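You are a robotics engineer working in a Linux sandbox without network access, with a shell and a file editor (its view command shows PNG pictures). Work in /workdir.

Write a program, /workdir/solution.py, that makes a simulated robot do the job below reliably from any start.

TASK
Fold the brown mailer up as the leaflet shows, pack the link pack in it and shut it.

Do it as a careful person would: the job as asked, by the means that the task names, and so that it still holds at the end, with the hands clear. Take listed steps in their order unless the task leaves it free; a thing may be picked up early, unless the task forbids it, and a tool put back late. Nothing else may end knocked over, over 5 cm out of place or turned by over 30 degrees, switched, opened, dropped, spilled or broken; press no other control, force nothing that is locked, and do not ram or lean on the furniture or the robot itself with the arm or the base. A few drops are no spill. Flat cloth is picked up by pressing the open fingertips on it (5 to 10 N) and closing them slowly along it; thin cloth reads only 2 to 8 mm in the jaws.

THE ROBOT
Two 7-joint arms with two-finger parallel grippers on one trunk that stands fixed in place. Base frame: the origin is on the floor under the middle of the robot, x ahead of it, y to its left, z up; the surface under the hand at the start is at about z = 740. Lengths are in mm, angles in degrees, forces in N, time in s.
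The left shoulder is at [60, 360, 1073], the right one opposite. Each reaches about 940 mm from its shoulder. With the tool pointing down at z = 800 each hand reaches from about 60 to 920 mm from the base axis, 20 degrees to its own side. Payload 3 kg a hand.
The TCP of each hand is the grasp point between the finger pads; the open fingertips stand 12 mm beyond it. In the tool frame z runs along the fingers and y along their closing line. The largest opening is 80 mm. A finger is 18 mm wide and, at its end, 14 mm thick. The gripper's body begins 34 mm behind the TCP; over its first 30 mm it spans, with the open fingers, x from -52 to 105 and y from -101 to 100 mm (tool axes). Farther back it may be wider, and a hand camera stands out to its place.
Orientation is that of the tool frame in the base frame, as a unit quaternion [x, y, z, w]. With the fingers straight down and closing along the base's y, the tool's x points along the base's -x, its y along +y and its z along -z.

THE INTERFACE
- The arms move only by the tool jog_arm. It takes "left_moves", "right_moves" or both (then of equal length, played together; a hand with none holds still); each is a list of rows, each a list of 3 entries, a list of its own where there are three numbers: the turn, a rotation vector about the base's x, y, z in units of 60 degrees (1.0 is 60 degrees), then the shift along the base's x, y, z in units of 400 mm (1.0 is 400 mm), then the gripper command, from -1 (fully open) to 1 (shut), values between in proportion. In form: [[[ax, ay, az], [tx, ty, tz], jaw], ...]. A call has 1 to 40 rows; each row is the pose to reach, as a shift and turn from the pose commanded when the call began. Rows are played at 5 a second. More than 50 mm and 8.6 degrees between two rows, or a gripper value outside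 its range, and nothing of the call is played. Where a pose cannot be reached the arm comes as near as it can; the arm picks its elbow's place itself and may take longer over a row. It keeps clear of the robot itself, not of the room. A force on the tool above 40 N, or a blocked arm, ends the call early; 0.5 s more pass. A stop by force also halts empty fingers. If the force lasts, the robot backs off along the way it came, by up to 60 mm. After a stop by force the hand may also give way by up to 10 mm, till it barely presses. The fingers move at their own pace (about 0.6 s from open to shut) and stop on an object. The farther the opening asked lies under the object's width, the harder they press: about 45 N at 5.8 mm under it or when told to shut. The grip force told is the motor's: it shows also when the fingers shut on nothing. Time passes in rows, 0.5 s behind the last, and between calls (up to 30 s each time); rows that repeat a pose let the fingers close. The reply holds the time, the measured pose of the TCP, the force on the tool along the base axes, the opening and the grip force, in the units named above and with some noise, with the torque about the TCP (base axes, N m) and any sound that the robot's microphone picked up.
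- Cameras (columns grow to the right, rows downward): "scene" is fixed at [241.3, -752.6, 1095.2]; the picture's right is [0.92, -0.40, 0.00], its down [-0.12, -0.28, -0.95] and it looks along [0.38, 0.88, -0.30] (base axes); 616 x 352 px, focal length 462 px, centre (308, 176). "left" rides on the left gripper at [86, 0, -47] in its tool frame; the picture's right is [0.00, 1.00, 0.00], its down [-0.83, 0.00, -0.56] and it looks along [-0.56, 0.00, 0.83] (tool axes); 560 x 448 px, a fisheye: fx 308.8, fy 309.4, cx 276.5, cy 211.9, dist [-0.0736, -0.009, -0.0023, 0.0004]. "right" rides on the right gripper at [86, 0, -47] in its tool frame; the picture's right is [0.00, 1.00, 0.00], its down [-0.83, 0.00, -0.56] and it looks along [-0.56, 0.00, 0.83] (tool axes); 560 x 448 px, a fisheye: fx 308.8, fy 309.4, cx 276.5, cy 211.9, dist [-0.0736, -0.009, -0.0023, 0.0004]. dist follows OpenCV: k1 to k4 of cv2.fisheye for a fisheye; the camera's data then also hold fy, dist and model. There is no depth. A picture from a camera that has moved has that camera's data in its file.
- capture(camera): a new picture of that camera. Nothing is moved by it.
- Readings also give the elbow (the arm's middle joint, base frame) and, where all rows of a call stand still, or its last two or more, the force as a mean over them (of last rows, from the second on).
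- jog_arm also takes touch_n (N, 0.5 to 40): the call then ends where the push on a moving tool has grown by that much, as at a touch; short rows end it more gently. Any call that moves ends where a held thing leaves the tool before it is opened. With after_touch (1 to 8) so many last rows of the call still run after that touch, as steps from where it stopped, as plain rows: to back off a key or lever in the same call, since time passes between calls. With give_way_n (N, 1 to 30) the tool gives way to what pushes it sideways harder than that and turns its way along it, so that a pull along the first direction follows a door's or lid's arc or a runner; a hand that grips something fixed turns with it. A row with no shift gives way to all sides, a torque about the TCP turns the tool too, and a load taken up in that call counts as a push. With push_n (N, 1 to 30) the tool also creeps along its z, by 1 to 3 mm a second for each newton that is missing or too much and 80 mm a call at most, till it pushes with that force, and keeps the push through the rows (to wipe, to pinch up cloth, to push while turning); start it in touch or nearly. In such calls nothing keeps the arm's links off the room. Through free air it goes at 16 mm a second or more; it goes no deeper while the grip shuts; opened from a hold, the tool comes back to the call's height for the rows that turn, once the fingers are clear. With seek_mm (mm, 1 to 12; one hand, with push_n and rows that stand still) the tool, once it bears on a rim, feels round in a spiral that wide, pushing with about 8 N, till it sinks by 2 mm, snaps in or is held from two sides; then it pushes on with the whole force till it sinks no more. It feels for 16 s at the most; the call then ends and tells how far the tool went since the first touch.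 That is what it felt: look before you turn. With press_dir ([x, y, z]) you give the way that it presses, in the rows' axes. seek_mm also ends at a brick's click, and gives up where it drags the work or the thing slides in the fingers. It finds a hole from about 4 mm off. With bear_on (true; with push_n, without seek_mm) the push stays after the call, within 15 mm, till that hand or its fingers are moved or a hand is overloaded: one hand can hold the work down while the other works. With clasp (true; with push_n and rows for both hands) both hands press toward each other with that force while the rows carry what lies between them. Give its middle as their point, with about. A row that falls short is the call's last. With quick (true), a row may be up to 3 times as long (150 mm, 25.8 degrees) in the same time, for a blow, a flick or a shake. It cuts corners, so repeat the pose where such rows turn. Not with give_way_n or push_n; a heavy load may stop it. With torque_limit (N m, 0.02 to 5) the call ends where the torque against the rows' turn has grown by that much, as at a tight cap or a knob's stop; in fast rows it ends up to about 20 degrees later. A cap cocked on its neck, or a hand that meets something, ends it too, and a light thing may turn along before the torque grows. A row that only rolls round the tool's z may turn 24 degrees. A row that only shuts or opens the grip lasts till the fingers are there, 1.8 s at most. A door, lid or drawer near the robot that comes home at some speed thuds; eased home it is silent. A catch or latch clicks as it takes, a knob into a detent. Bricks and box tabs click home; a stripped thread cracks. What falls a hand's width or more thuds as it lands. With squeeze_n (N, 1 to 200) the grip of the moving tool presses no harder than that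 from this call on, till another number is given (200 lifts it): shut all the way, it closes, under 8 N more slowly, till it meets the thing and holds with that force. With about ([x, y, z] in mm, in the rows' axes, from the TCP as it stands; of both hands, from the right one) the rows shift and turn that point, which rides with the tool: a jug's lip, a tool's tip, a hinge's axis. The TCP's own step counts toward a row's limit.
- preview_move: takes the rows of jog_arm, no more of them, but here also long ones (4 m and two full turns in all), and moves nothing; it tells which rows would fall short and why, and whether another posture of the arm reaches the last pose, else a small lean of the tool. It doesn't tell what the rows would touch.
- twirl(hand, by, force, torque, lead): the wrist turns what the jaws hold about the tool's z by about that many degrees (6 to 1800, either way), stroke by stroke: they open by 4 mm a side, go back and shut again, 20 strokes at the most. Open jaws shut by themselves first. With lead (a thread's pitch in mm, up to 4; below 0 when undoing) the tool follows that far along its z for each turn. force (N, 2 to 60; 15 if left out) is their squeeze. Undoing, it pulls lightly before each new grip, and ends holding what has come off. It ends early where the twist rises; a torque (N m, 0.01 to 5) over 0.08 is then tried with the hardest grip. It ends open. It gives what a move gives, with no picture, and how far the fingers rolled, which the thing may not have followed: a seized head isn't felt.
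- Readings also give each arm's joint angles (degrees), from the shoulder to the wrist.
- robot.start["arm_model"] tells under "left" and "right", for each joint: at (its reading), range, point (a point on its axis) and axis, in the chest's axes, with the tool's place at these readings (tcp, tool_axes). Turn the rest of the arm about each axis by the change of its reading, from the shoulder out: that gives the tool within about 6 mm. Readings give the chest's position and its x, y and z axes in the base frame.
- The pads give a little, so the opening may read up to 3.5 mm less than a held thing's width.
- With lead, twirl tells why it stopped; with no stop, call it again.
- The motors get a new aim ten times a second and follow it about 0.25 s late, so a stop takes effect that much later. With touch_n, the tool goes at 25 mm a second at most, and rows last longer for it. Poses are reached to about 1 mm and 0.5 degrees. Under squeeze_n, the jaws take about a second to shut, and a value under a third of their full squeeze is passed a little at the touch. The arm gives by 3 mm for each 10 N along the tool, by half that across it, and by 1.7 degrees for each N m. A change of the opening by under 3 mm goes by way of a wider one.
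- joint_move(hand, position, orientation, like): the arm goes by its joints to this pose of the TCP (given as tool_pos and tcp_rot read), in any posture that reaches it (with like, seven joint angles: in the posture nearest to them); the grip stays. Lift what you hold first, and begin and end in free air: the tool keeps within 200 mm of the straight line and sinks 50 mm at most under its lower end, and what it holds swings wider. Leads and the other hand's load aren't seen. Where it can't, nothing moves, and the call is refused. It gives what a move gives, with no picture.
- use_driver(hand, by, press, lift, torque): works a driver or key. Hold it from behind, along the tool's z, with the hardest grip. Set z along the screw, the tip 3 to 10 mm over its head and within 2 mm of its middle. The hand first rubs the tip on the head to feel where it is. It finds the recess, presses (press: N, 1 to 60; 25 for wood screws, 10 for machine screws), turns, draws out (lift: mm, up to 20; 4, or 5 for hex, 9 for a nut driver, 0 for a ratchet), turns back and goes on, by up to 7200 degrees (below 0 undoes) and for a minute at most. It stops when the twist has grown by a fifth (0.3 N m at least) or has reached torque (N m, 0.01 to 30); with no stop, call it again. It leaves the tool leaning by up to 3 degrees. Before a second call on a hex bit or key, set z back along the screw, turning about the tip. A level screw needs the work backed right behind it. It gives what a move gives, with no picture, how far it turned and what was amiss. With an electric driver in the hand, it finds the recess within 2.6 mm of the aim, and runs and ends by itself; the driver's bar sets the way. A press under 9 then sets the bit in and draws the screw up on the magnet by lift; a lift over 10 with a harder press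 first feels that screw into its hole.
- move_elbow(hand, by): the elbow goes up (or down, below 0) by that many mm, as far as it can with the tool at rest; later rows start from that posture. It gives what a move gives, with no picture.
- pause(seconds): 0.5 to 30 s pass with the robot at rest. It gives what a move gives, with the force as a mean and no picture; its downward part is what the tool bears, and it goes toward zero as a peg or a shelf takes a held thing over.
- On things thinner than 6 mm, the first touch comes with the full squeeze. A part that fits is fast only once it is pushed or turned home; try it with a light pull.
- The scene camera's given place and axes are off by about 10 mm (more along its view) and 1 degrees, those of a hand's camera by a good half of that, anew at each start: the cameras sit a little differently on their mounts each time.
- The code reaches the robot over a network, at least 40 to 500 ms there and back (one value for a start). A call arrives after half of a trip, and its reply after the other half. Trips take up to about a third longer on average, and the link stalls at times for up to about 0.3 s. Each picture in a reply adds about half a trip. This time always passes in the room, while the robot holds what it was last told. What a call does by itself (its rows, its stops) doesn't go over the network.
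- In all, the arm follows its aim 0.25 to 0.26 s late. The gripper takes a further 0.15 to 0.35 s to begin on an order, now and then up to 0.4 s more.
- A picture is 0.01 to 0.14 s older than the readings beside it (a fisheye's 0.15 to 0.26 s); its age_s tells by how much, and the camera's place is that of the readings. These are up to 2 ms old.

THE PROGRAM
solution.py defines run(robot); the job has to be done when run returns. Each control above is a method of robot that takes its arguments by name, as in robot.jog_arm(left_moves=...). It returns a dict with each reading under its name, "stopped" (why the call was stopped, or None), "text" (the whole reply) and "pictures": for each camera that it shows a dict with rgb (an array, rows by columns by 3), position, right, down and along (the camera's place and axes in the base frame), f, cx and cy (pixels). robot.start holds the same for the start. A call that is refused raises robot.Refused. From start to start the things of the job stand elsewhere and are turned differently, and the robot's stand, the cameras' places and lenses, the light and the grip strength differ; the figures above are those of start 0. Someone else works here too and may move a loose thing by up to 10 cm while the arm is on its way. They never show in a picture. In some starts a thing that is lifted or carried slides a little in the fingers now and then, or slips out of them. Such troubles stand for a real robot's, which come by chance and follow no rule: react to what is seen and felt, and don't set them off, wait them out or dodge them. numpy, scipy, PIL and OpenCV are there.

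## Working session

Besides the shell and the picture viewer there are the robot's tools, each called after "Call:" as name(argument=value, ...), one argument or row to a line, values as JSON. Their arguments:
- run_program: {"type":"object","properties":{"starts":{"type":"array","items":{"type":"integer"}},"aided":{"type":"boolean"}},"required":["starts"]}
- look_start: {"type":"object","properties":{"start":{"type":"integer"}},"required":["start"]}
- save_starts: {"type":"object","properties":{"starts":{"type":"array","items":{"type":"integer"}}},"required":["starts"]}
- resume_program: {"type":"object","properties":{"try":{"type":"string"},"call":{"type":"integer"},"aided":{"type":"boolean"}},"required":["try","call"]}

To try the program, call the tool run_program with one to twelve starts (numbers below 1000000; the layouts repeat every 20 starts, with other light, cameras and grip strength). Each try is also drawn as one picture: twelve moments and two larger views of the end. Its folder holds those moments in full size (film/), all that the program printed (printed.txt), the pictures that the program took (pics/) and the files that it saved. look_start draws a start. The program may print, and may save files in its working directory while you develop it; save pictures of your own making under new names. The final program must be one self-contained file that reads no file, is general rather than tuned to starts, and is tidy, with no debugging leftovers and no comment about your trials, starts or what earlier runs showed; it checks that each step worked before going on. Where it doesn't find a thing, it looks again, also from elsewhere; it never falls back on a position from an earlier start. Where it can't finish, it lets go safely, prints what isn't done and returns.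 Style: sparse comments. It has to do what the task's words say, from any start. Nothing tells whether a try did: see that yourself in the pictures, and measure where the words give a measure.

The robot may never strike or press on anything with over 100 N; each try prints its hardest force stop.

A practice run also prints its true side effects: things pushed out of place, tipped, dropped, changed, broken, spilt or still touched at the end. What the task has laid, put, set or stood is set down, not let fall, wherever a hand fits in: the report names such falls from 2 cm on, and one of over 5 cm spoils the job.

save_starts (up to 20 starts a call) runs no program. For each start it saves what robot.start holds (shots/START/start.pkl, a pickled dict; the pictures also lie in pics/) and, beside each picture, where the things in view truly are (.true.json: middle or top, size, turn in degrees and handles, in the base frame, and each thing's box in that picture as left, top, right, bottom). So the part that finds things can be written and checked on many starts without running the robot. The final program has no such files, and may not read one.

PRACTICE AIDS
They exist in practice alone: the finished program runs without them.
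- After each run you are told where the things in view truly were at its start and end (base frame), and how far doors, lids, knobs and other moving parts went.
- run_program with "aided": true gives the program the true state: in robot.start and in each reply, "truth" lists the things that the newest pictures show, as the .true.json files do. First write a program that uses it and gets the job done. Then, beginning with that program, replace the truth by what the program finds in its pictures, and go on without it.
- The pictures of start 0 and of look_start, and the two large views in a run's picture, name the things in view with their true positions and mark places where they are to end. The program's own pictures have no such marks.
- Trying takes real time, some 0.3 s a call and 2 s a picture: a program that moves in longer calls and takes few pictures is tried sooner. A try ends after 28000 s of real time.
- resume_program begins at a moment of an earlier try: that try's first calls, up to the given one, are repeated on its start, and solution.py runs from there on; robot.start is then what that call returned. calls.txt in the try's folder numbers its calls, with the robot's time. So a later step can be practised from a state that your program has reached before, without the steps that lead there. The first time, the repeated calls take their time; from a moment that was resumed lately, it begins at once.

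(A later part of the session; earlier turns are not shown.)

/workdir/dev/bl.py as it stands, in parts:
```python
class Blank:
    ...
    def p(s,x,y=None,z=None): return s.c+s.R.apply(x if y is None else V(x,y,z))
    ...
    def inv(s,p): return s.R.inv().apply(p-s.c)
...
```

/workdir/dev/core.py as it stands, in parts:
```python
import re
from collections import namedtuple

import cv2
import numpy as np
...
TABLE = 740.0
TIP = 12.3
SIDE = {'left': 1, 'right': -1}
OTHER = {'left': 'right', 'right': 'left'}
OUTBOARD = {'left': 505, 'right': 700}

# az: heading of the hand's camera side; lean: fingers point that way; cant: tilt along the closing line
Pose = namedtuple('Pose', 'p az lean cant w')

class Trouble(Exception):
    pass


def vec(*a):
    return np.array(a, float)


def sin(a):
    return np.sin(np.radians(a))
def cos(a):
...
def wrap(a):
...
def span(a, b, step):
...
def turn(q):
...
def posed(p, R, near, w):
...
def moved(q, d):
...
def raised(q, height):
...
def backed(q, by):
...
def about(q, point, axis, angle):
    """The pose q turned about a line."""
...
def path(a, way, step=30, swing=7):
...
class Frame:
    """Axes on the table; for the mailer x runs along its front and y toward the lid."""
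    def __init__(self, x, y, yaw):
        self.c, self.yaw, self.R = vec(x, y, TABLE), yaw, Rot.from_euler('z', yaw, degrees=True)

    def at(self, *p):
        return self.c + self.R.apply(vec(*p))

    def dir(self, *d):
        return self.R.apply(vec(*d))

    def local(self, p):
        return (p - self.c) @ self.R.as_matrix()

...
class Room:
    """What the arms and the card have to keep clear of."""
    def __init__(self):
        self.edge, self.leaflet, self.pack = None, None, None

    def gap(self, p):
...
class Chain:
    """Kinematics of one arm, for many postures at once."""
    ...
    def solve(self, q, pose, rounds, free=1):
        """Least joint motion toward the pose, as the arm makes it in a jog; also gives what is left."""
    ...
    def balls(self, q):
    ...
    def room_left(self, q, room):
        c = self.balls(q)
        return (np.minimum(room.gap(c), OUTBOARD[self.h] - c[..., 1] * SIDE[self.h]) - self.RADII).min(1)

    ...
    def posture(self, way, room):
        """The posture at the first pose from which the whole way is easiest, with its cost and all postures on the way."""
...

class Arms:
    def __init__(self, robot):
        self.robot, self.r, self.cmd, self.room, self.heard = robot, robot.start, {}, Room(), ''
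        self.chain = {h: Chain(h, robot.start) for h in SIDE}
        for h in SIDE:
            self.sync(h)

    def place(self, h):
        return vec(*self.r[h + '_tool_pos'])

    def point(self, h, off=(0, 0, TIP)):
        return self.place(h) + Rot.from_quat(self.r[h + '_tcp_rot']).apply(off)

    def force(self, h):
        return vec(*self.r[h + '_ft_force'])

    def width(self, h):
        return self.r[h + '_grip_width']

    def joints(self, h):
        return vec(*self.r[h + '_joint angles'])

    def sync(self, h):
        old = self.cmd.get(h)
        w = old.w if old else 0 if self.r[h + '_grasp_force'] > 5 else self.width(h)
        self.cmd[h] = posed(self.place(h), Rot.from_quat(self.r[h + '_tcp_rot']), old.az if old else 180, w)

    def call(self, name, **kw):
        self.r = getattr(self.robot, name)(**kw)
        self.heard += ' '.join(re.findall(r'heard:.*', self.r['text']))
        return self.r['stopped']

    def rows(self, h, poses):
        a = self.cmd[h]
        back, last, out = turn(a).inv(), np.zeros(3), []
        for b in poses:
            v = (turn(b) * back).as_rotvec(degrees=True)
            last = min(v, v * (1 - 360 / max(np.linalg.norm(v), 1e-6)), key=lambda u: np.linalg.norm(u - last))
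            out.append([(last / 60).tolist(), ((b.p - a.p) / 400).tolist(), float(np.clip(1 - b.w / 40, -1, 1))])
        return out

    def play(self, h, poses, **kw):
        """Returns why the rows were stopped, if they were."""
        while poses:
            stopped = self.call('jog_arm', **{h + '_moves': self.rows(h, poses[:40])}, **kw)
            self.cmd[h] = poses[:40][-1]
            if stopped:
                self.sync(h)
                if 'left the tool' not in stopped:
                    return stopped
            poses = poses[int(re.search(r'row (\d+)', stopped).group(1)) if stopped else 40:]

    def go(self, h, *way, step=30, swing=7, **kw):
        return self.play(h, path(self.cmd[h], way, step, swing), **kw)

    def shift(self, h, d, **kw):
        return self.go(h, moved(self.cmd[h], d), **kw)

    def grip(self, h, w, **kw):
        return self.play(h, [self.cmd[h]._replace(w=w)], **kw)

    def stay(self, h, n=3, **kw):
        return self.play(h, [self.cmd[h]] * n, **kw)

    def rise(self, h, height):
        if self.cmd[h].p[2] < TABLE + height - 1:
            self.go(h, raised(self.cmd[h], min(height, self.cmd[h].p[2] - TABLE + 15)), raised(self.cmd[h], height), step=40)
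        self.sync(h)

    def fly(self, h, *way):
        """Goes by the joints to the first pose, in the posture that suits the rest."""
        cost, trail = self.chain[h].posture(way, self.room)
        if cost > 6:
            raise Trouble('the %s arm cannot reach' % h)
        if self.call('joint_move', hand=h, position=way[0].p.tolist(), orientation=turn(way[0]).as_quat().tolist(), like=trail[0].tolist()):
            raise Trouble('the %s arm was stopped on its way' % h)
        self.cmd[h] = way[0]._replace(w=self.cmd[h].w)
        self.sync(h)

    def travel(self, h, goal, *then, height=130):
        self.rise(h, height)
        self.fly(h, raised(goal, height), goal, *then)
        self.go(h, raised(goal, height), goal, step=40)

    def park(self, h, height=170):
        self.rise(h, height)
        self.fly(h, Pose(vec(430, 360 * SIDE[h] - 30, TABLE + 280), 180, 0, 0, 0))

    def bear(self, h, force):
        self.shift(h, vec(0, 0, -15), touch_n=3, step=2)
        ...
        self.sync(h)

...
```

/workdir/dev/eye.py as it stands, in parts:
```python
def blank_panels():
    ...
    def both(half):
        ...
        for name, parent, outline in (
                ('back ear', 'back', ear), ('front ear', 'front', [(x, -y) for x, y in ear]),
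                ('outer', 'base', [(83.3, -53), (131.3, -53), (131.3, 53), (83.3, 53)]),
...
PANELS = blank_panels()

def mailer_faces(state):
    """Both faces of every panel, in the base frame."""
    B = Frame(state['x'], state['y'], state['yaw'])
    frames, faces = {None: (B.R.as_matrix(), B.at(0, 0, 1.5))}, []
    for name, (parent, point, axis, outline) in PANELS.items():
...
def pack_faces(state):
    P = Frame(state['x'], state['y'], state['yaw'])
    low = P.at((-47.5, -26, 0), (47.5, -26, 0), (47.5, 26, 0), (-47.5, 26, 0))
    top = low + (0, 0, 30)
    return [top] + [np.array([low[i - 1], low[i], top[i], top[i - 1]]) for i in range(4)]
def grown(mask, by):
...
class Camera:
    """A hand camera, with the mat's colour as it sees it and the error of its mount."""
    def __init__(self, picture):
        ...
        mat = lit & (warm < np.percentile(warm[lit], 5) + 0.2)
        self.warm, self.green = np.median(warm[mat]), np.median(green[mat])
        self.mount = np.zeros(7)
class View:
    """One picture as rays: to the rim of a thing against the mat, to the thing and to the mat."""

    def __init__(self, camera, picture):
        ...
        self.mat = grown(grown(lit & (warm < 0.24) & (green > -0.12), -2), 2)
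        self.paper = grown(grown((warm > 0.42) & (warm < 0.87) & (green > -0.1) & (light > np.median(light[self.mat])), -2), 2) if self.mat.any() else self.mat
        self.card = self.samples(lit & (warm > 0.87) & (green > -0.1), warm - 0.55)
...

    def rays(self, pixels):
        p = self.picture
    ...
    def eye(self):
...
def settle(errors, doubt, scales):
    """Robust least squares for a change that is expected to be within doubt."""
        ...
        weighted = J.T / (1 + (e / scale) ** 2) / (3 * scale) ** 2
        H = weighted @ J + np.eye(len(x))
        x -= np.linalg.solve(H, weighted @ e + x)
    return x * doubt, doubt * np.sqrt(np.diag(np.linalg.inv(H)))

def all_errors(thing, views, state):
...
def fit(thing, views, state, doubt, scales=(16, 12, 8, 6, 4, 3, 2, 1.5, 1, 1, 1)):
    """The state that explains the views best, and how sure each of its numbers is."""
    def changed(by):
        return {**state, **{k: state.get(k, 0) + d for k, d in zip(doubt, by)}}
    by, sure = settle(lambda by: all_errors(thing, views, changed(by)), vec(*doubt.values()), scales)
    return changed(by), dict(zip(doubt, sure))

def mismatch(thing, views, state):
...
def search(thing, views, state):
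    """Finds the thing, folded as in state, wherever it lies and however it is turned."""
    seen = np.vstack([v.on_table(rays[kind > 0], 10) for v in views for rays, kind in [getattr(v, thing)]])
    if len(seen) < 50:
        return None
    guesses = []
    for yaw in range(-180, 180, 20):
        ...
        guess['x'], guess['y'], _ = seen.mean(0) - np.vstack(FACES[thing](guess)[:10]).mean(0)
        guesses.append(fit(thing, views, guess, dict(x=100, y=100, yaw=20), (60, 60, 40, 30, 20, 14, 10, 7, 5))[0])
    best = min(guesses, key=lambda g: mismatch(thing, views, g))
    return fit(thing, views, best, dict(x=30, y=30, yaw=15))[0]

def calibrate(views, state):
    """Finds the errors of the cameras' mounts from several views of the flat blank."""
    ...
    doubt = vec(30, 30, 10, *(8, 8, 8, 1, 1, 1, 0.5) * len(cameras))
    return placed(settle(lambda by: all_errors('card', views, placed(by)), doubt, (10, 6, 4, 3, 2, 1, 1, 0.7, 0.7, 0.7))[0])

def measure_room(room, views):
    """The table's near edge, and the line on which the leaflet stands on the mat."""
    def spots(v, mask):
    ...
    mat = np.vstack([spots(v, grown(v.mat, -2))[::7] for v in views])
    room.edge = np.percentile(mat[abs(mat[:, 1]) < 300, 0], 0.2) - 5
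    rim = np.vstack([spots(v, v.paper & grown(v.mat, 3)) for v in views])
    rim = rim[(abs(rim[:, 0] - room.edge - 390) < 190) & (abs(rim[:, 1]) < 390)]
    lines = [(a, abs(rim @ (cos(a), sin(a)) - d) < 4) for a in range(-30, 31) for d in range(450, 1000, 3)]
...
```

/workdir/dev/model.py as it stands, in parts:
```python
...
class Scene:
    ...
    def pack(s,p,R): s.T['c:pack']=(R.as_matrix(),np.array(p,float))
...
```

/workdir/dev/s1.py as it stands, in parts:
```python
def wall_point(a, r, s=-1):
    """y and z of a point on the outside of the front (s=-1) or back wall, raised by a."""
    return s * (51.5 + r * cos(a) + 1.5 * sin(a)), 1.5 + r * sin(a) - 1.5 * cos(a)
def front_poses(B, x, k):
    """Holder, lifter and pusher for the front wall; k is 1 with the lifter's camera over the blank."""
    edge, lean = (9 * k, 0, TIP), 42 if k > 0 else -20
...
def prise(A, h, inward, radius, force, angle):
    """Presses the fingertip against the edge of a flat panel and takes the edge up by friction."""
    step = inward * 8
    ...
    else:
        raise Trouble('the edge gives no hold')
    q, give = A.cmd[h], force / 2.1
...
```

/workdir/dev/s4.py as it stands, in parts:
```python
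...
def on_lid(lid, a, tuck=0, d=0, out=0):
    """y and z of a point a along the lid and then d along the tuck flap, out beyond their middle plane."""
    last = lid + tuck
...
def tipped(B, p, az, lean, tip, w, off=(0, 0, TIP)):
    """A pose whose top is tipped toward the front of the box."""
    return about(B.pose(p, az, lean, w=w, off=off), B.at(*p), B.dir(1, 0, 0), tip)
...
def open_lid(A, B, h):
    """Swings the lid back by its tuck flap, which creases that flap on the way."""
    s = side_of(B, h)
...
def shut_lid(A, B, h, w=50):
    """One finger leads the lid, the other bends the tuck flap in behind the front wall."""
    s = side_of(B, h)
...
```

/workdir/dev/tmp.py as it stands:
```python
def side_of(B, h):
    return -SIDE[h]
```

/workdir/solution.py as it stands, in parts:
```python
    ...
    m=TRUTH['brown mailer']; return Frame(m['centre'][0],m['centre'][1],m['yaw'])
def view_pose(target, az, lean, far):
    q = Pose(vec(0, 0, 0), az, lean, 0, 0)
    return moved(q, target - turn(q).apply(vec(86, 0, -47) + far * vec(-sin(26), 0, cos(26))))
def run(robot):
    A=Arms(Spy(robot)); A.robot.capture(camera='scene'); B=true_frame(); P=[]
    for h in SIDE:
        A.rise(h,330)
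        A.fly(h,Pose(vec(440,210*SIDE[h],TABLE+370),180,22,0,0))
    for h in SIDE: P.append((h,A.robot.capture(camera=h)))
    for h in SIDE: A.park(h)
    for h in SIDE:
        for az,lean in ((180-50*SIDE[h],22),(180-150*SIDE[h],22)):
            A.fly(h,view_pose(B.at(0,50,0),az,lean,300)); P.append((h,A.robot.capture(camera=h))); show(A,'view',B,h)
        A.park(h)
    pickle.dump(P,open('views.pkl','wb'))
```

```bash
cd /workdir && mkdir -p dev/old && mv dev/e[0-9]*.py dev/c[1-4].py dev/s[1-4].py dev/core_old.py dev/lib0.py dev/bl.py dev/tmp.py dev/old/ && python3 - <<'E'
s=open('dev/core.py').read()
s=s.replace("OUTBOARD = {'left': 505, 'right': 700}\n","")
s=s.replace("""import re
from collections import namedtuple
""","""import re
from collections import namedtuple
from itertools import product
""")
s=s.replace('''class Trouble(Exception):
    pass

''','''class Trouble(Exception):
    pass


def require(holds, otherwise):
    if not holds:
        raise Trouble(otherwise)

''')
s=s.replace("self.edge, self.leaflet, self.pack = None, None, None","self.edge, self.leaflet, self.pack, self.outboard = None, None, None, {'left': 505, 'right': 700}")
s=s.replace("OUTBOARD[self.h]","room.outboard[self.h]")
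s=s.replace("self.c, self.yaw, self.R = vec(x, y, TABLE), yaw, Rot.from_euler('z', yaw, degrees=True)","self.c, self.yaw = vec(x, y, TABLE), yaw\n        self.R = vec((cos(yaw), -sin(yaw), 0), (sin(yaw), cos(yaw), 0), (0, 0, 1))")
s=s.replace("return self.c + self.R.apply(vec(*p))","return self.c + self.dir(*p)").replace("return self.R.apply(vec(*d))","return vec(*d) @ self.R.T").replace("(p - self.c) @ self.R.as_matrix()","(p - self.c) @ self.R")
a=s.index('class Arms:')
s=s[:a]+'''class Arms:
    def __init__(self, robot):
        self.robot, self.r, self.room, self.heard = robot, robot.start, Room(), ''
        self.cmd, self.holds = {}, dict.fromkeys(SIDE)
        self.chain = {h: Chain(h, robot.start) for h in SIDE}
        for h in SIDE:
            self.sync(h)

    def place(self, h):
        return vec(*self.r[h + '_tool_pos'])

    def point(self, h, off=(0, 0, TIP)):
        return self.place(h) + Rot.from_quat(self.r[h + '_tcp_rot']).apply(off)

    def force(self, h):
        return vec(*self.r[h + '_ft_force'])

    def width(self, h):
        return self.r[h + '_grip_width']

    def sync(self, h):
        az, w = (self.cmd[h].az, self.cmd[h].w) if h in self.cmd else (180, self.width(h))
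        self.cmd[h] = posed(self.place(h), Rot.from_quat(self.r[h + '_tcp_rot']), az, w)

    def call(self, name, **kw):
        try:
            self.r = getattr(self.robot, name)(**kw)
        except self.robot.Refused as why:
            raise Trouble('a move was refused: %s' % why)
        self.heard += ' '.join(re.findall(r'heard:.*', self.r['text']))
        return self.r['stopped']

    def rows(self, h, poses):
        a = self.cmd[h]
        back, last, out = turn(a).inv(), np.zeros(3), []
        for b in poses:
            v = (turn(b) * back).as_rotvec(degrees=True)
            last = min(v, v * (1 - 360 / max(np.linalg.norm(v), 1e-6)), key=lambda u: np.linalg.norm(u - last))
            out.append([(last / 60).tolist(), ((b.p - a.p) / 400).tolist(), float(np.clip(1 - b.w / 40, -1, 1))])
        return out

    def play(self, h, poses, **kw):
        """Tells whether the rows ended at the touch that was asked for."""
        while poses:
            stopped = self.call('jog_arm', **{h + '_moves': self.rows(h, poses[:40])}, **kw)
            self.cmd[h], done = poses[:40][-1], 40
            if stopped:
                self.sync(h)
                if 'as was asked' in stopped:
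                    return True
                # A flap that springs out of the jaws also counts as a thing leaving them.
                require('left the tool' in stopped and not any(self.holds[g] for g in SIDE if g + ' hand' in stopped), stopped)
                done = int((re.findall(r'row (\\d+)', stopped) or [40])[0])
            poses = poses[done:]
        return False

    def go(self, h, *way, step=30, swing=7, **kw):
        touched = self.play(h, path(self.cmd[h], way, step, swing), **kw)
        if np.linalg.norm(self.place(h) - self.cmd[h].p) > 7 + np.linalg.norm(self.force(h)) / 2:
            self.sync(h)
            raise Trouble('the %s arm fell short' % h)
        return touched

    def shift(self, h, d, **kw):
        return self.go(h, moved(self.cmd[h], d), **kw)

    def grip(self, h, w, **kw):
        self.play(h, [self.cmd[h]._replace(w=w)], **kw)

    def stay(self, h, n=3, **kw):
        self.play(h, [self.cmd[h]] * n, **kw)

    def rise(self, h, height):
        q = self.cmd[h]
        if q.p[2] < TABLE + height - 1:
            self.play(h, path(q, [raised(q, min(height, q.p[2] - TABLE + 15)), raised(q, height)], 40))
            self.sync(h)

    def cost(self, h, way):
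        return self.chain[h].posture(way, self.room)[0]

    def fly(self, h, *way, height=130):
        """Goes by the joints to the first pose or above it, in the posture that suits the whole way."""
        first = raised(way[0], height)
        cost, trail = self.chain[h].posture((first, *way), self.room)
        require(cost < 8, 'the %s arm cannot reach' % h)
        self.rise(h, height)
        stopped = self.call('joint_move', hand=h, position=first.p.tolist(), orientation=turn(first).as_quat().tolist(), like=trail[0].tolist())
        self.sync(h)
        require(not stopped, stopped)

    def park(self, h, height=170):
        rest = Pose(vec(440, 340 * SIDE[h] - 30, TABLE + 290), 180, 15, 0, 0)
        if np.linalg.norm(self.place(h) - rest.p) > 10:
            self.fly(h, rest, height=height)

    def bear(self, h, force):
        require(self.shift(h, vec(0, 0, -15), touch_n=3, step=2), 'the %s hand found nothing to bear on' % h)
        self.stay(h, 5, push_n=force, bear_on=True, press_dir=[0, 0, -1])
        self.sync(h)

    def let_go(self, h, w=36, back=45):
        self.holds[h] = None
        self.grip(h, w)
        self.go(h, backed(self.cmd[h], back), step=15)
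'''
open('dev/core.py','w').write(s)

s=open('dev/eye.py').read()
s=s.replace("B = Frame(state['x'], state['y'], state['yaw'])\n    frames, faces = {None: (B.R.as_matrix(), B.at(0, 0, 1.5))}, []","B = frame_of(state)\n    frames, faces = {None: (B.R, B.at(0, 0, 1.5))}, []")
s=s.replace('''def mailer_faces''','''def frame_of(state):
    return Frame(state['x'], state['y'], state['yaw'])


def mailer_faces''')
s=s.replace("""    P = Frame(state['x'], state['y'], state['yaw'])
    low = P.at((-47.5, -26, 0), (47.5, -26, 0), (47.5, 26, 0), (-47.5, 26, 0))
""","""    low = frame_of(state).at(*[(x, y, state.get('z', 0)) for x, y in ((-47.5, -26), (47.5, -26), (47.5, 26), (-47.5, 26))])
""")
a=s.index("        self.paper ="); b=s.index("    def rays(")
s=s[:a]+'''        self.paper = grown(grown((warm > 0.42) & (warm < 0.87) & (green > -0.1) & (light > camera.light), -2), 2)
        card = lit & (warm > 0.87) & (green > -0.1)
        self.card = self.samples(card, self.mat, warm - 0.55)
        self.pack = self.samples(grown(grown(grown(green < -0.24, -1), 12), -11), self.mat | card, -0.2 - green)

    def samples(self, mask, ground, level):
        count, label, stats, _ = cv2.connectedComponentsWithStats(grown(grown(mask, -1), 1).astype(np.uint8))
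        beside = np.bincount(label[grown(ground, 3)], minlength=count)
        mask = ((beside > 25) & (stats[:, 4] > 200) & (np.arange(count) > 0))[label]
        ground = ground & ~mask
        near, rim = grown(mask, 3) & grown(ground, 3), []
        for du, dv in ((1, 0), (0, 1)):
            beyond = np.roll(level, (-dv, -du), (0, 1))
            v, u = np.nonzero((near & (level * beyond < 0))[:-2, :-2])
            rim.append(np.c_[u, v] + np.outer(level[v, u] / (level - beyond)[v, u], (du, dv)))
        sets = np.vstack(rim), np.argwhere(grown(mask, -2))[:, ::-1], np.argwhere(grown(ground, -2) & grown(mask, 90))[:, ::-1]
        sets = [s[np.random.default_rng(0).permutation(len(s))[:n]] for s, n in zip(sets, (600, 200, 400))]
        return self.rays(np.vstack(sets)), np.repeat((0, 1, -1), [len(s) for s in sets])

'''+s[b:]
s=s.replace("self.warm, self.green = np.median(warm[mat]), np.median(green[mat])","self.warm, self.green, self.light = (np.median(t[mat]) for t in (warm, green, light))")
s=s.replace("to the rim of a thing against the mat, to the thing and to the mat","to the rim of a thing, to the thing itself and to the ground beside it")
s=s.replace("    room.edge = np.percentile(mat[abs(mat[:, 1]) < 300, 0], 0.2) - 5\n","    room.edge = np.percentile(mat[abs(mat[:, 1]) < 300, 0], 0.2) - 5\n    room.outboard['left'] = np.percentile(mat[:, 1], 99.9) + 100\n")
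s=s.replace("The table's near edge, and the line on which the leaflet stands on the mat.","The table's near edge, the wall beside it and the line on which the leaflet stands.")
s=s.replace("    return x * doubt, doubt * np.sqrt(np.diag(np.linalg.inv(H)))","    return x * doubt")
s=s.replace("""        H = weighted @ J + np.eye(len(x))
        x -= np.linalg.solve(H, weighted @ e + x)""","""        x -= np.linalg.solve(weighted @ J + np.eye(len(x)), weighted @ e + x)""")
s=s.replace('''    """The state that explains the views best, and how sure each of its numbers is."""
''','''    """The state nearby that explains the views best; doubt names the numbers that may change."""
''').replace("""    by, sure = settle(lambda by: all_errors(thing, views, changed(by)), vec(*doubt.values()), scales)
    return changed(by), dict(zip(doubt, sure))""","""    return changed(settle(lambda by: all_errors(thing, views, changed(by)), vec(*doubt.values()), scales))""")
s=s.replace("7, 5))[0])","7, 5)))").replace("yaw=15))[0]","yaw=15))").replace("0.7, 0.7, 0.7))[0])","0.7, 0.7, 0.7)))")
s=s.replace("    if len(seen) < 50:\n        return None\n","    require(len(seen) > 50, 'the %s is not in sight' % thing)\n")
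s+='''

def view_pose(target, az, lean, far):
    q = Pose(vec(0, 0, 0), az, lean, 0, 0)
    return moved(q, target - turn(q).apply(vec(86, 0, -47) + far * vec(-sin(26), 0, cos(26))))


class Sight:
    """Where the mailer and the pack lie and how the mailer is folded, as the hand cameras show it."""
    PLACE = dict(x=15, y=15, yaw=6)
    FITS = 0.12

    def __init__(self, A):
        self.A, self.cameras, self.state, self.options = A, {}, None, {}

    def frame(self):
        return frame_of(self.state)

    def view(self, h):
        picture = self.A.robot.capture(camera=h)['pictures'][h]
        if h not in self.cameras:
            self.cameras[h] = Camera(picture)
        return View(self.cameras[h], picture)

    def overview(self, attempt):
        x, y = ((440, 210), (520, 160), (400, 270))[attempt % 3]
        for h in SIDE:
            self.A.fly(h, Pose(vec(x, y * SIDE[h], TABLE + 370), 180, 22, 0, 0), height=290)
        return [self.view(h) for h in SIDE]

    def expect(self, options):
        """Names the creases now in work, each with its angle in every outcome that is to be told apart."""
        self.options = options

    def outcomes(self):
        return [self.state] + [{**self.state, **dict(zip(self.options, angles))} for angles in zip(*self.options.values())]

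    def read(self, views, guesses):
        loose = {**self.PLACE, **dict.fromkeys(self.options, 15)}
        guesses = [fit('card', views, g, loose, (16, 10, 6, 4, 3, 2)) for g in guesses]
        best = min(guesses, key=lambda g: mismatch('card', views, g) + 0.004 * (g is not guesses[0]))
        best = fit('card', views, best, {**{k: 3 for k in PANELS if abs(best[k]) > 1}, **loose}, (3, 2, 1.5, 1, 1, 1))
        return best if mismatch('card', views, best) < self.FITS else None

    def look(self, expected={}):
        """Looks from where the hands are; the mailer has to lie about where it was believed to."""
        self.state.update(expected)
        views, before = [self.view(h) for h in SIDE], self.frame()
        state = self.read(views, self.outcomes())
        require(state, 'the mailer does not look as it should')
        self.state, B = state, frame_of(state)
        require(np.linalg.norm(B.c - before.c) < 15 and abs(wrap(B.yaw - before.yaw)) < 7, 'the mailer has moved')
        return B

    def find(self, attempt):
        """Looks over the whole table."""
        views = self.overview(attempt)
        state = self.read(views, self.outcomes()) or self.read(views, [search('card', views, g) for g in self.outcomes()])
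        require(state, 'the mailer is not to be made out')
        self.state = state
        self.find_pack(views)

    def find_pack(self, views):
        """Notes the pack's place, if the views show it."""
        if sum(np.sum(v.pack[1] == 0) for v in views) > 80:
            state = search('pack', views, {})
            if mismatch('pack', views, state) < self.FITS:
                self.A.room.pack = frame_of(state)
                return self.A.room.pack
'''
open('dev/eye.py','w').write(s)
E
cat > dev/job.py <<'E'


UPRIGHT = 82
EDGE = (9, 0, TIP)
LID = vec(51.5, 49.4)


def survey(A, S, attempt):
    S.cameras = {}
    views = S.overview(attempt)
    state = search('card', views, dict.fromkeys(PANELS, 0))
    require(mismatch('card', views, state) < 0.25, 'the blank is not to be made out')
    measure_room(A.room, views)
    A.park('right')
    for h in SIDE:
        for swing in (50, 150):
            A.fly(h, view_pose(frame_of(state).at(0, 50, 0), 180 - swing * SIDE[h], 22, 300))
            views.append(S.view(h))
        A.park(h)
    state = calibrate(views, state)
    require(max(mismatch('card', [v], state) for v in views) < 0.06, 'the views of the blank disagree')
    measure_room(A.room, views)
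    require(S.find_pack(views), 'the pack is not in sight')
    S.state = state


def wall_point(a, r, s):
    """y and z of a point on the outside of the front (s=-1) or back wall, raised by a."""
    return s * (51.5 + r * cos(a) + 1.5 * sin(a)), 1.5 + r * sin(a) - 1.5 * cos(a)


def front_poses(B, x, k):
    """Holder, lifter and pusher for the front wall; k is 1 with the lifter's camera over the blank."""
    lean = 42 if k > 0 else -20

    def lift(y, z):
        return B.pose((x, y, z), 90 * k, -k, off=(9 * k, 0, TIP))

    def push(a):
        if a < 90 - abs(lean):
            return B.pose((x, *wall_point(a, 48, -1)), 90 * k, lean, off=(9 * k, 0, TIP - 13))
        return B.pose((x, *wall_point(a, 37, -1)), 90 * k, lean, off=(9 * k * np.clip((180 - abs(lean) - a) / 8, -1, 1), 0, TIP))
    way = [lift(-125, 130), lift(-105, 0), lift(-70, 40), push(25), push(90), push(155)]
    return B.pose((-x, 22, 10), -90, 42, w=80, off=(-9, 0, TIP)), lift, push, way


def front_plans(A, B):
    plans = []
    for h, x, k in product(SIDE, (25, -25), (1, -1)):
        g, (hold, _, _, way) = OTHER[h], front_poses(B, x, k)
        cost, trail = A.chain[h].posture(way, A.room)
        other, held = A.chain[g].posture([raised(hold, 130), hold], A.room)
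        apart = np.linalg.norm(A.chain[h].balls(trail)[:, 4:, None] - A.chain[g].balls(held[-1:])[:, None, 4:], axis=-1)
        apart = (apart - Chain.RADII[4:] - Chain.RADII[4:, None]).min()
        plans.append((cost + other + max(40 - apart, 0) / 20, h, x, k))
    plans.sort()
    return [plan[1:] for plan in plans if plan[0] < plans[0][0] + 1.5]


def prise(A, h, inward, radius, force, angle):
    """Presses the fingertip against the edge of a flat panel and takes the edge up by friction."""
    step = inward * 8
    for _ in range(9):
        A.shift(h, step, step=1.2)
        A.stay(h)
        push, sink = -A.force(h) @ inward, A.force(h)[2]
        if push > force - 2:
            break
        step = inward * min(force - push, 7) / 2.2 + vec(0, 0, np.clip(0.3 * (sink + 1) if push > 3 else 0, -1.5, 1.5))
    else:
        raise Trouble('the edge gives no hold')
    give = force / 2.1
    A.go(h, *[moved(A.cmd[h], inward * (radius - give) * (1 - cos(a)) + vec(0, 0, (radius - 0.6 * give) * sin(a))) for a in span(0, angle, 2)])


def overbend(A, B, h, s, pose, goal):
    """Presses a wall on until it really lies at goal, and eases off; it springs back to about upright."""
    a = 154
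    for _ in range(6):
        A.go(h, pose(a), step=1.5)
        A.stay(h)
        edges = [B.local(A.point(h, (e, 0, TIP))) for e in (-9, 9)]
        bent = max(np.degrees(np.arctan2(z - 1.5, s * y - 51.5) + 1.5 / np.hypot(z - 1.5, s * y - 51.5)) for _, y, z in edges)
        if bent > goal - 1 or np.linalg.norm(A.force(h)) > 27:
            break
        a += min(0.9 * (goal - bent), 5)
    A.go(h, *map(pose, span(146, 72, 3)))


def raise_front(A, S, attempt):
    S.expect({'front': (0, 30, 60, 87)})
    if S.state['front'] > UPRIGHT:
        return
    plans = front_plans(A, S.frame())
    h, x, k = plans[attempt // 2 % len(plans)]
    g, (hold, _, _, way) = OTHER[h], front_poses(S.frame(), x, k)
    A.park(h)
    A.fly(g, hold)
    A.fly(h, *way)
    hold, lift, _, _ = front_poses(S.look(), x, k)
    A.go(g, raised(hold, 60), hold)
    A.go(h, lift(-125, 60))
    flat = S.state['front'] < 18
    if flat:
        A.go(h, lift(-112, 20), lift(-106, 2.5))
        require(A.shift(h, vec(0, 0, -6), touch_n=1.5, step=0.3), 'the table is not to be felt')
        A.shift(h, vec(0, 0, 0.5))
    A.bear(g, 29)
    B = S.look()
    if flat:
        prise(A, h, B.dir(0, 1, 0), 48, 19, 55)
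        A.shift(h, B.dir(0, -45, 0), step=6)
        B = S.look({'front': 27})
        require(S.state['front'] > 15, 'the front wall slipped off the finger')
    push, first = front_poses(B, x, k)[2], max(S.state['front'] - 8, 22)
    A.go(h, moved(push(first), B.dir(0, -15, 0)), *map(push, span(first, 143, 4.5)))
    overbend(A, B, h, -1, push, 153.5 + 3 * (not flat))
    A.park(h)
    A.park(g)
    S.look({'front': 87, 'left front ear': -22, 'right front ear': -22})
    require(S.state['front'] > UPRIGHT, 'the front wall does not stay up')


def station(room, worker=None):
    """Where the mailer is to lie for work on the back wall, or on the side of the worker."""
    if worker:
        yaw, near, reach = -90, room.edge + 80, 335 if worker == 'left' else 205
        needs = [(x, 265, 60) for x in range(-260, 81, 20)]
    else:
        yaw, near, reach = 180, room.edge + 176, 215
        needs = [(-199 if abs(y) < 70 else -135, y, 0) for y in range(-140, 450, 20)]
    y = min(-75, room.pack.c[1] - 55 - reach) if room.pack else -75
    places = [Frame(x, y, yaw) for x in span(max(near + 10, 480), near, 4)]
    return next((F for F in places if room.gap(F.at(*needs)).min() > 0), places[-1])


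def between(stops):
    """Frames through the stops, each a place of the blank's middle and a yaw."""
    frames = []
    for a, b in zip(stops, stops[1:]):
        n = int(max(np.linalg.norm((b - a)[:2]) / 20, abs(b[2] - a[2]) / 5)) + 1
        frames += [Frame(x + 50 * sin(yaw), y - 50 * cos(yaw), yaw) for x, y, yaw in np.linspace(a, b, n + 1)[bool(frames):]]
    return frames


def slide_way(room, state, goal):
    """A way for the mailer over the table that keeps clear of the leaflet and the pack."""
    B = frame_of(state)
    rim = B.local(np.vstack([np.linspace(f, np.roll(f, 1, 0), 3, endpoint=False).reshape(-1, 3) for f in mailer_faces(state)[::2]]))
    a, b = vec(*B.at(0, 50, 0)[:2], B.yaw), vec(*goal.at(0, 50, 0)[:2], B.yaw + wrap(goal.yaw - B.yaw))
    spots = product(span(room.edge + 70, 600, 35), span(-280, 40, 40))
    ways = [between([a, b])] + [between([a, vec(x, y, a[2]), vec(x, y, b[2]), b]) for x, y in spots]
    return min(ways, key=lambda way: len(way) + np.sum(np.maximum(18 - room.gap(np.array([F.at(*rim) for F in way])).min(1), 0) ** 2) / 8)


def take_front(A, S, h, goal, x=0, azs=(180, 0), lean=0):
    """Takes the mailer by its front wall and slides it to the goal."""
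    def pinch(F, az, w=0):
        return about(F.pose((x, -51.5, 22 - lean / 5), az, lean, w=w), F.at(0, -51.5, 1.5), F.dir(1, 0, 0), tilt)
    tilt = np.clip(90 - S.state['front'], 2, 6)
    A.park(OTHER[h])
    frames = slide_way(A.room, S.state, goal)
    az = min(azs, key=lambda az: A.cost(h, [pinch(F, az) for F in frames[::3]]))
    A.fly(h, moved(backed(pinch(frames[0], az), 60), frames[0].dir(0, -25, 0)), *[pinch(F, az) for F in frames[::3]])
    first = pinch(S.look(), az, 36)
    A.go(h, backed(first, 45), first, step=15)
    A.grip(h, 0, squeeze_n=45)
    require(1 < A.width(h) < 6, 'the front wall is not in the jaws')
    A.holds[h] = 'front wall'
    A.go(h, *[pinch(F, az) for F in frames[1:]])
    require(A.width(h) > 1, 'the front wall slipped out')
    S.look({'x': goal.c[0], 'y': goal.c[1], 'yaw': goal.yaw})


def slip_under(A, B, h, outside, inside, tilt, height):
    """The other hand lifts the mailer by its front wall and lays it down on this hand's fingertips."""
    g = OTHER[h]
    low = A.cmd[g]
    A.go(h, outside)
    A.go(g, moved(about(low, B.at(0, -51.5, 0), B.dir(1, 0, 0), tilt), vec(0, 0, height)), step=5, swing=3)
    A.go(h, inside, step=10)
    A.go(g, low, step=5, swing=3)
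    require(A.width(g) > 1, 'the front wall slipped out')


def raise_back(A, S, attempt):
    """The lid lies to the right, and is the lever by which the right hand brings the back wall up."""
    def under(a, r, lean):
        y, z = wall_point(a, r, 1)
        off = 9 * abs(sin(a + lean))
        return B.pose((0, y + off * sin(a), z - off * cos(a)), -90, lean)

    def low(y, z=16, lean=50):
        return B.pose((0, y, z), -90, lean, off=EDGE)

    def press(a):
        return under(a, np.interp(a, (135, 146), (46, 48)), np.interp(a, (105, 135), (68, 50)))

    def hold_base():
        A.fly('left', moved(base(), B.dir(0, -20, 0)), base(), height=90)
        A.go('left', raised(base(), 70), base())
        A.bear('left', 20)

    def base():
        return B.pose((0, -15, 12), -90, w=60)
    S.expect({'back': (0, 30, 60, 88), 'lid': (0, 0, 0, 0)})
    if S.state['back'] > UPRIGHT:
        return
    take_front(A, S, 'left', station(A.room))
    B, began = S.frame(), S.state['back']
    A.fly('right', low(285), low(234), under(80, 154, 58), low(157, 48, 70), press(140))
    if began < 12:
        slip_under(A, B, 'right', low(275), low(234), 30, 48)
    A.let_go('left')
    if began < 25:
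        hold_base()
        B = S.look({'back': max(began, 4), 'lid': 3})
        if began < 12:
            require(S.state['back'] + 0.7 * S.state['lid'] > 3, 'the lid is not on the fingers')
            A.go('right', *[under(a, 180, 50) for a in (15, 25, 35, 42)], under(25, 180, 55), step=10)
        else:
            A.go('right', low(275, 22, 58))
        A.go('right', under(14, 178, 58), under(14, 150, 58), *[under(a, 150 + a / 20, 58) for a in span(20, 80, 10)], step=10)
        A.go('right', under(55, 154, 60), under(35, 154, 64), step=10)
    else:
        A.go('right', B.pose((0, 285, 40), -90, 68))
    A.go('right', B.pose((0, 200, 40), -90, 68), B.pose((0, 157, 42), -90, 70), step=10)
    flap = B.pose((164, 0, 10), 0, -13, w=56)
    A.fly('left', flap, height=90)
    A.go('left', raised(flap, 60), flap)
    A.bear('left', 28)
    B = S.look({'back': max(began, 32), 'lid': 0})
    A.go('right', *[under(a, 114, 70) for a in span(40, 100, 15)], under(110, 100, 70), under(118, 70, 65), under(124, 46, 60), press(140), step=10)
    overbend(A, B, 'right', 1, press, 154.5 + 3 * (began > 65))
    A.shift('right', B.dir(0, 60, 0))
    A.park('right')
    A.park('left')
    S.look({'back': 88, 'lid': 0, 'left back ear': -22, 'right back ear': -22})
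    require(S.state['back'] > UPRIGHT, 'the back wall does not stay up')


def hold_for(A, S, worker):
    """The other hand holds the mailer where the worker has room at its side."""
    g = OTHER[worker]
    if not A.holds[g]:
        if A.holds[worker]:
            A.let_go(worker)
        take_front(A, S, g, station(A.room, worker), -48 * SIDE[g], (90 + 90 * SIDE[g],), -25)


def from_side(B, h, x, y, z, lean, w=0, off=(0, 0, TIP)):
    """A pose of a hand that comes from its own side; x counts toward that side."""
    return B.pose((-SIDE[h] * x, y, z), 90 - 90 * SIDE[h], lean, w=w, off=off)


def inspect(A, S, h, expected):
    A.fly(h, view_pose(S.frame().at(-100 * SIDE[h], 0, 0), -90 * SIDE[h], 50, 290))
    return S.look(expected)


def fold_ears(A, S, attempt, h):
    """The inner finger goes round each ear and squeezes it against the wall that carries it."""
    def pose(end, x, inside):
        return from_side(B, h, x, end * (73 - inside), 34, 68, 32)
    ears = h + ' back ear', h + ' front ear'
    S.expect(dict(zip(ears, ((-22, 88, -22, 88), (-22, -22, 88, 88)))))
    hold_for(A, S, h)
    B = S.frame()
    A.fly(h, pose(1, 150, -50), pose(1, 66, 13), pose(-1, 150, -50), pose(-1, 66, 20), height=100)
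    B = S.look()
    for end, deep in ((1, 13), (-1, 20)):
        A.go(h, pose(end, 150, -50), pose(end, 114, -50), step=15)
        A.go(h, *[pose(end, x, inside) for x, inside in ((118, -10), (113, 9), (99, 23), (86, 27), (80, deep), (66, deep))], step=5)
        A.grip(h, 9)
        A.stay(h)
        A.grip(h, 32)
        A.go(h, pose(end, 80, deep), pose(end, 150, 15), step=15)
    # Folding its ear has pushed the back wall outward.
    A.go(h, pose(1, 160, -70), pose(1, 72, -70), step=20)
    A.go(h, pose(1, 72, -9), step=6)
    A.go(h, pose(1, 72, -20), step=2)
    A.go(h, pose(1, 100, -40), pose(1, 170, -40), step=20)
    inspect(A, S, h, dict.fromkeys(ears, 88))
    require(min(S.state[ear] for ear in ears) > 50, 'an ear still stands out')


def astride(B, h, x, z, cant=0, w=30):
    """Fingers to both sides of a side wall; the outer pad's tip lies at x, z."""
    return B.pose((-SIDE[h] * x, -3, z), -90, 0, SIDE[h] * cant, w, off=(0, SIDE[h] * w / 2, TIP))


def seat(A, B, h):
    """Squeezes the double wall shut and presses on its top until the tab clicks into its slot."""
    A.heard = ''
    for _ in range(3):
        for w in (25, 20, 15, 10.5, 3):
            A.play(h, [astride(B, h, 85, 11, w=max(w, 10))._replace(w=w)] * 3, squeeze_n=45)
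        A.stay(h, 4, squeeze_n=7)
        A.stay(h, 8, push_n=26)
        A.sync(h)
        if 'click' in A.heard or B.local(A.point(h))[2] < 5.2:
            return True
        A.go(h, astride(B, h, 85, 11, w=10)._replace(w=3), step=3)
    return False


def roll_side(A, S, attempt, h):
    """Raises the outer wall, then the inner finger rolls the rest of the flap over the ears and down."""
    def flap(a, r):
        off = 1.5 + 9 * abs(sin(a + 50))
        return from_side(B, h, 83.3 + r * cos(a) + off * sin(a), -25, 1.5 + r * sin(a) - off * cos(a), 50)
    g, creases = OTHER[h], (h + ' outer', h + ' top', h + ' inner')
    S.expect(dict(zip(creases, ((0, 45, 50, 65, 89), (0, 0, 45, 50, 92), (0, 0, 10, 50, 87)))))
    hold_for(A, S, h)
    B = S.frame()
    if S.state[creases[0]] < 38:
        A.fly(h, from_side(B, h, 215, -25, 16, 50, off=EDGE), flap(88, 42))
        B = S.look()
        outside, inside = (from_side(B, h, x, -25, 16, 50, off=EDGE) for x in (215, 174))
        slip_under(A, B, h, outside, inside, 20, 33)
        A.shift(g, vec(0, 0, -3))
        B = S.look(dict(zip(creases, (8, 4, 4))))
        require(S.state[creases[0]] > 3, 'the flap is not on the fingers')
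        A.go(h, *[flap(a, r) for a, r in ((20, 90), (35, 85), (50, 70), (65, 50), (80, 42), (88, 42))], step=6)
        A.go(h, flap(45, 55), flap(15, 120), step=12)
        S.state.update(zip(creases, (45, 0, 0)))
    over = [astride(B, h, x, z, 34) for x, z in ((215, 31), (202, 31), (182, 39), (164, 53), (136, 63), (105, 62), (92, 52), (86, 37))]
    down = [astride(B, h, 85.5, z, cant) for z, cant in ((34, 24), (33, 12), (30, 0), (19, 0), (11, 0))]
    A.fly(h, *over, *down, height=100)
    d = S.look().c - B.c
    A.go(h, raised(moved(over[0], d), 70), moved(over[0], d), step=15)
    A.go(h, *[moved(q, d) for q in over], step=6)
    A.let_go(g)
    A.park(g)
    A.go(h, *[moved(q, d) for q in down], step=3, swing=3)
    seated = seat(A, S.frame(), h)
    A.let_go(h, 40, 60)
    A.shift(h, B.dir(0, -30, 0))
    inspect(A, S, h, dict(zip(creases, (89, 92, 87))))
    require(seated and S.state[creases[0]] > UPRIGHT, 'the side wall has not latched')


def on_lid(lid, a, tuck=0, d=0, out=0):
    """y and z of a point a along the lid and then d along the tuck flap, out beyond their middle plane."""
    last = lid + tuck
    return LID + a * vec(-sin(lid), cos(lid)) + d * vec(-sin(last), cos(last)) + out * vec(cos(last), sin(last))


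def tipped(B, p, az, lean, tip, w, off=(0, 0, TIP)):
    """A pose whose top is tipped toward the front of the box."""
    return about(B.pose(p, az, lean, w=w, off=off), B.at(*p), B.dir(1, 0, 0), tip)


def tuck_pose(B, h, lid, tuck, w=0, d=13):
    return tipped(B, (-20 * SIDE[h], *on_lid(lid, 99.6, tuck, d)), 90 + 90 * SIDE[h], -8, lid + tuck, w)


def keep_in_place(A, S):
    """Brings the box back to where there is room for the lid and the hands."""
    B, goal = S.frame(), station(A.room, 'right')
    if np.linalg.norm(B.c - goal.c) > 25 or abs(wrap(B.yaw - goal.yaw)) > 8:
        take_front(A, S, 'left', goal)
        A.let_go('left')
        A.shift('left', goal.dir(0, -25, 0))


def take_tuck(A, S, h, then=()):
    """Takes the tuck flap as it stands and holds the lid upright by it."""
    lid, tuck = S.state['back'] - 90 + S.state['lid'], S.state['tuck']
    B = S.frame()
    A.fly(h, tuck_pose(B, h, lid, tuck, 70, 60), tuck_pose(B, h, -1, 1), *[tuck_pose(B, h, *a) for a in then], height=225)
    B = S.look()
    A.go(h, tuck_pose(B, h, lid, tuck, 70, 60), tuck_pose(B, h, lid, tuck, 70), step=15)
    A.grip(h, 0, squeeze_n=60)
    require(1 < A.width(h) < 6, 'the tuck flap is not in the jaws')
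    A.holds[h] = 'tuck flap'
    A.go(h, *[tuck_pose(B, h, *a) for a in np.linspace((lid, tuck), (-1, 1), 2 + int(abs(lid) / 5))[1:]], step=8)
    A.shift(h, vec(0, 0, -2), step=1)
    S.state.update(lid=89 - S.state['back'], tuck=1)


def fold_wing(A, S, attempt, h):
    """One finger bends the wing forward, and both squeeze it against the lid."""
    def pose(x, y):
        return from_side(B, h, x, y + 30, 114, 72, 32, EDGE)
    g, wing = OTHER[h], h + ' wing'
    S.expect({wing: (0, 50, 90)})
    if A.holds[h]:
        A.let_go(h, 50, 50)
    keep_in_place(A, S)
    A.park(h, 250 if A.cmd[h].p[2] > TABLE + 150 else 170)
    take_tuck(A, S, g)
    B = S.frame()
    A.fly(h, pose(150, 68), pose(53, 20))
    B = S.look()
    A.go(h, pose(150, 68), pose(101, 68), step=15)
    arc = [pose(72 + 29 * cos(a) + 1.5 * sin(a), 52.5 - 29 * sin(a) + 1.5 * cos(a)) for a in span(0, 80, 20)]
    A.go(h, *arc, pose(70, 22), pose(53, 20), step=5)
    A.grip(h, 8 - min(attempt, 2))
    A.stay(h)
    A.grip(h, 32)
    A.go(h, pose(80, 20), step=5)
    A.go(h, pose(150, 20), step=20)
    S.look({wing: 91})
    require(S.state[wing] > UPRIGHT, 'the wing does not stay in')


def steady_box(A, S):
    """The right hand bears on the top of the right wall."""
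    if A.holds['right'] != 'box':
        def pose(x, z):
            return from_side(B, 'right', x, 0, z, 75, 60, (-9, 0, TIP))
        B = S.frame()
        A.fly('right', pose(150, 70), pose(81.5, 59))
        B = S.look()
        A.go('right', pose(150, 70), pose(81.5, 59), step=20)
        A.bear('right', 22)
        A.holds['right'] = 'box'


LID_OUTCOMES = {'lid': (0, -25, -47, 20, 45, 91), 'tuck': (0, 30, 56, 56, 50, 88)}


def open_lid(A, S, attempt):
    """Swings the lid back by its tuck flap, which creases that flap on the way."""
    S.expect(LID_OUTCOMES)
    swing = [(a, -1.2 * a) for a in span(-5, -95, 5)] + [(a, -14 - 1.35 * a) for a in span(-90, -55, 5)]
    if not A.holds['left']:
        keep_in_place(A, S)
        A.park('left')
    steady_box(A, S)
    if not A.holds['left']:
        take_tuck(A, S, 'left', swing)
    A.go('left', *[tuck_pose(S.frame(), 'left', *a) for a in swing], step=8)
    A.let_go('left', 40, 50)
    A.park('left', 220)
    S.look({'lid': -47, 'tuck': 56})
    require(S.state['lid'] < -35 and S.state['tuck'] > 35, 'the lid does not stay back')


def packed(B, P):
    x, y, _ = B.local(P.c)
    return abs(x) < 11 and abs(y - 3) < 10 and abs(sin(P.yaw - B.yaw)) < 0.12


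def pack_in(A, S, attempt):
    """Carries the pack low up to the box, and lifts it no more than over the wall."""
    def grasp(z, w=0):
        return P.pose((0, 0, z), az, w=w)

    def at_box(x, z, w=0):
        return B.pose((x, 1, z), 180, w=w)
    S.expect({})
    P = S.find_pack([S.view('left')]) or A.room.pack
    if packed(S.frame(), P):
        return
    steady_box(A, S)
    B, A.room.pack = S.frame(), None
    az = min((0, 180), key=lambda a: A.cost('left', [P.pose((0, 0, 12), a), at_box(-160, 24)]) + abs(wrap(P.yaw + a - 90)) / 300)
    A.fly('left', grasp(150), grasp(12), at_box(-160, 24), at_box(0, 80), at_box(0, 15), height=150)
    A.grip('left', 75)
    planned, P = P, S.find_pack([S.view('left')])
    require(P and np.linalg.norm(P.c - planned.c) < 30, 'the pack has moved')
    az += 180 * (abs(wrap(P.yaw - planned.yaw)) > 90)
    inside = np.all(abs(B.local(P.c)[:2]) < (80, 50))
    A.go('left', grasp(60, 60 if inside else 75), grasp(15 if inside else 12, 60 if inside else 75), step=15)
    A.grip('left', 0, squeeze_n=35)
    require(46 < A.width('left') < 56, 'the pack is not in the jaws')
    A.holds['left'], A.room.pack = 'pack', None
    A.shift('left', vec(0, 0, 12), step=6)
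    if not inside:
        A.go('left', at_box(-160, 24), step=20)
        A.go('left', at_box(-150, 74), at_box(0, 74), step=20)
    A.go('left', at_box(0, min(62, A.cmd['left'].p[2] - TABLE - TIP)), step=6)
    A.go('left', at_box(0, 11), step=4, touch_n=6)
    require(B.local(A.point('left'))[2] < 30, 'the pack does not go down into the box')
    A.let_go('left', 59, 115)
    P = S.find_pack([S.view('left')])
    require(P and packed(S.look(), P), 'the pack does not lie in the middle of the box')


def shut_lid(A, S, attempt):
    """One finger leads the lid, the other bends the tuck flap in behind the front wall."""
    def behind(lid, x=52, tip=-15):
        return tipped(B, (-x, *on_lid(lid, 80, out=1.5)), 0, 62, tip, 50, (-9 if lid > tip else 9, 39, TIP))

    def vee(lid, tuck):
        tip = lid - 90 + np.degrees(np.arcsin((24 * sin(tuck) + 1.5 - 1.5 * cos(tuck)) / 50))
        return tipped(B, (-52, *on_lid(lid, 99.6, tuck, 24, 1.5)), 0, 62, tip, 50, (-9, 25, TIP))

    def flat(lid, a, tip=0):
        return tipped(B, (-52, *on_lid(lid, a, out=1.5)), 0, 62, tip, 50, (-9, -25, TIP))
    S.expect(LID_OUTCOMES)
    if S.state['lid'] > 85:
        return
    A.room.pack = None
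    steady_box(A, S)
    B, first = S.frame(), min(S.state['lid'] - 30, 10)
    A.fly('left', behind(first, 130), behind(first), behind(45), vee(48, 0), vee(71, 108), flat(93, 66), height=200)
    B = S.look()
    A.go('left', behind(first, 130), behind(first), step=20)
    A.go('left', *map(behind, span(first, 45, 8)), behind(48, tip=-42), step=10)
    A.go('left', *[vee(*a) for a in ((48, 0), (48, 30), (50, 60), (53, 85), (57, 105), (62, 112), (67, 112), (71, 108))], step=4, swing=4)
    A.go('left', flat(74, 58, 5), flat(77, 68), flat(83, 68), step=3)
    A.go('left', flat(98, 66), step=1.5, touch_n=7)
    A.shift('left', vec(0, 0, 15), step=2)
    A.park('left')
    A.holds['right'] = None
    A.park('right')
    S.look({'lid': 90, 'tuck': 88})
    require(S.state['lid'] + S.state['back'] > 175, 'the lid does not stay shut')


def withdraw(A):
    """Lets go of everything and takes both hands away."""
    for h in sorted(SIDE, key=lambda h: -A.cmd[h].p[2]):
        try:
            if A.holds[h] == 'pack' and A.width(h) > 40:
                A.shift(h, vec(0, 0, TABLE + 15 - A.cmd[h].p[2]), step=4, touch_n=6)
            if A.cmd[h].p[2] < TABLE + 200:
                A.let_go(h, min(max(A.width(h) + 8, 36), 80), 50)
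        except Trouble:
            A.sync(h)
        A.holds[h] = None
    for h in sorted(SIDE, key=lambda h: -A.cmd[h].p[2]):
        A.park(h, 230)


STEPS = (('find the blank and the pack', survey),
         ('raise the front wall', raise_front),
         ('raise the back wall', raise_back),
         ('fold the right ears in', fold_ears, 'right'),
         ('fold the left ears in', fold_ears, 'left'),
         ('roll the left side in', roll_side, 'left'),
         ('roll the right side in', roll_side, 'right'),
         ('fold the left wing', fold_wing, 'left'),
         ('fold the right wing', fold_wing, 'right'),
         ('crease the tuck flap and open the lid', open_lid),
         ('put the pack in', pack_in),
         ('shut the lid', shut_lid))


def work(A, S, step, *hand):
    """Does a step, starting over if need be; returns what was wrong at the last attempt."""
    for attempt in range(5):
        try:
            if attempt:
                withdraw(A)
                if S.state:
                    S.find(attempt - 1)
            return step(A, S, attempt, *hand)
        except Trouble as trouble:
            why = trouble
    return why


def run(robot):
    A = Arms(robot)
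    S = Sight(A)
    for i, (_, *step) in enumerate(STEPS):
        why = work(A, S, *step)
        if why:
            print('Not done: %s. Reason: %s.' % (', '.join(s[0] for s in STEPS[i:]), why))
            break
    try:
        withdraw(A)
    except Trouble as why:
        print('The hands are not clear: %s.' % why)
E
./mk core eye job; wc -l solution.py
```

```text
1135 solution.py
```

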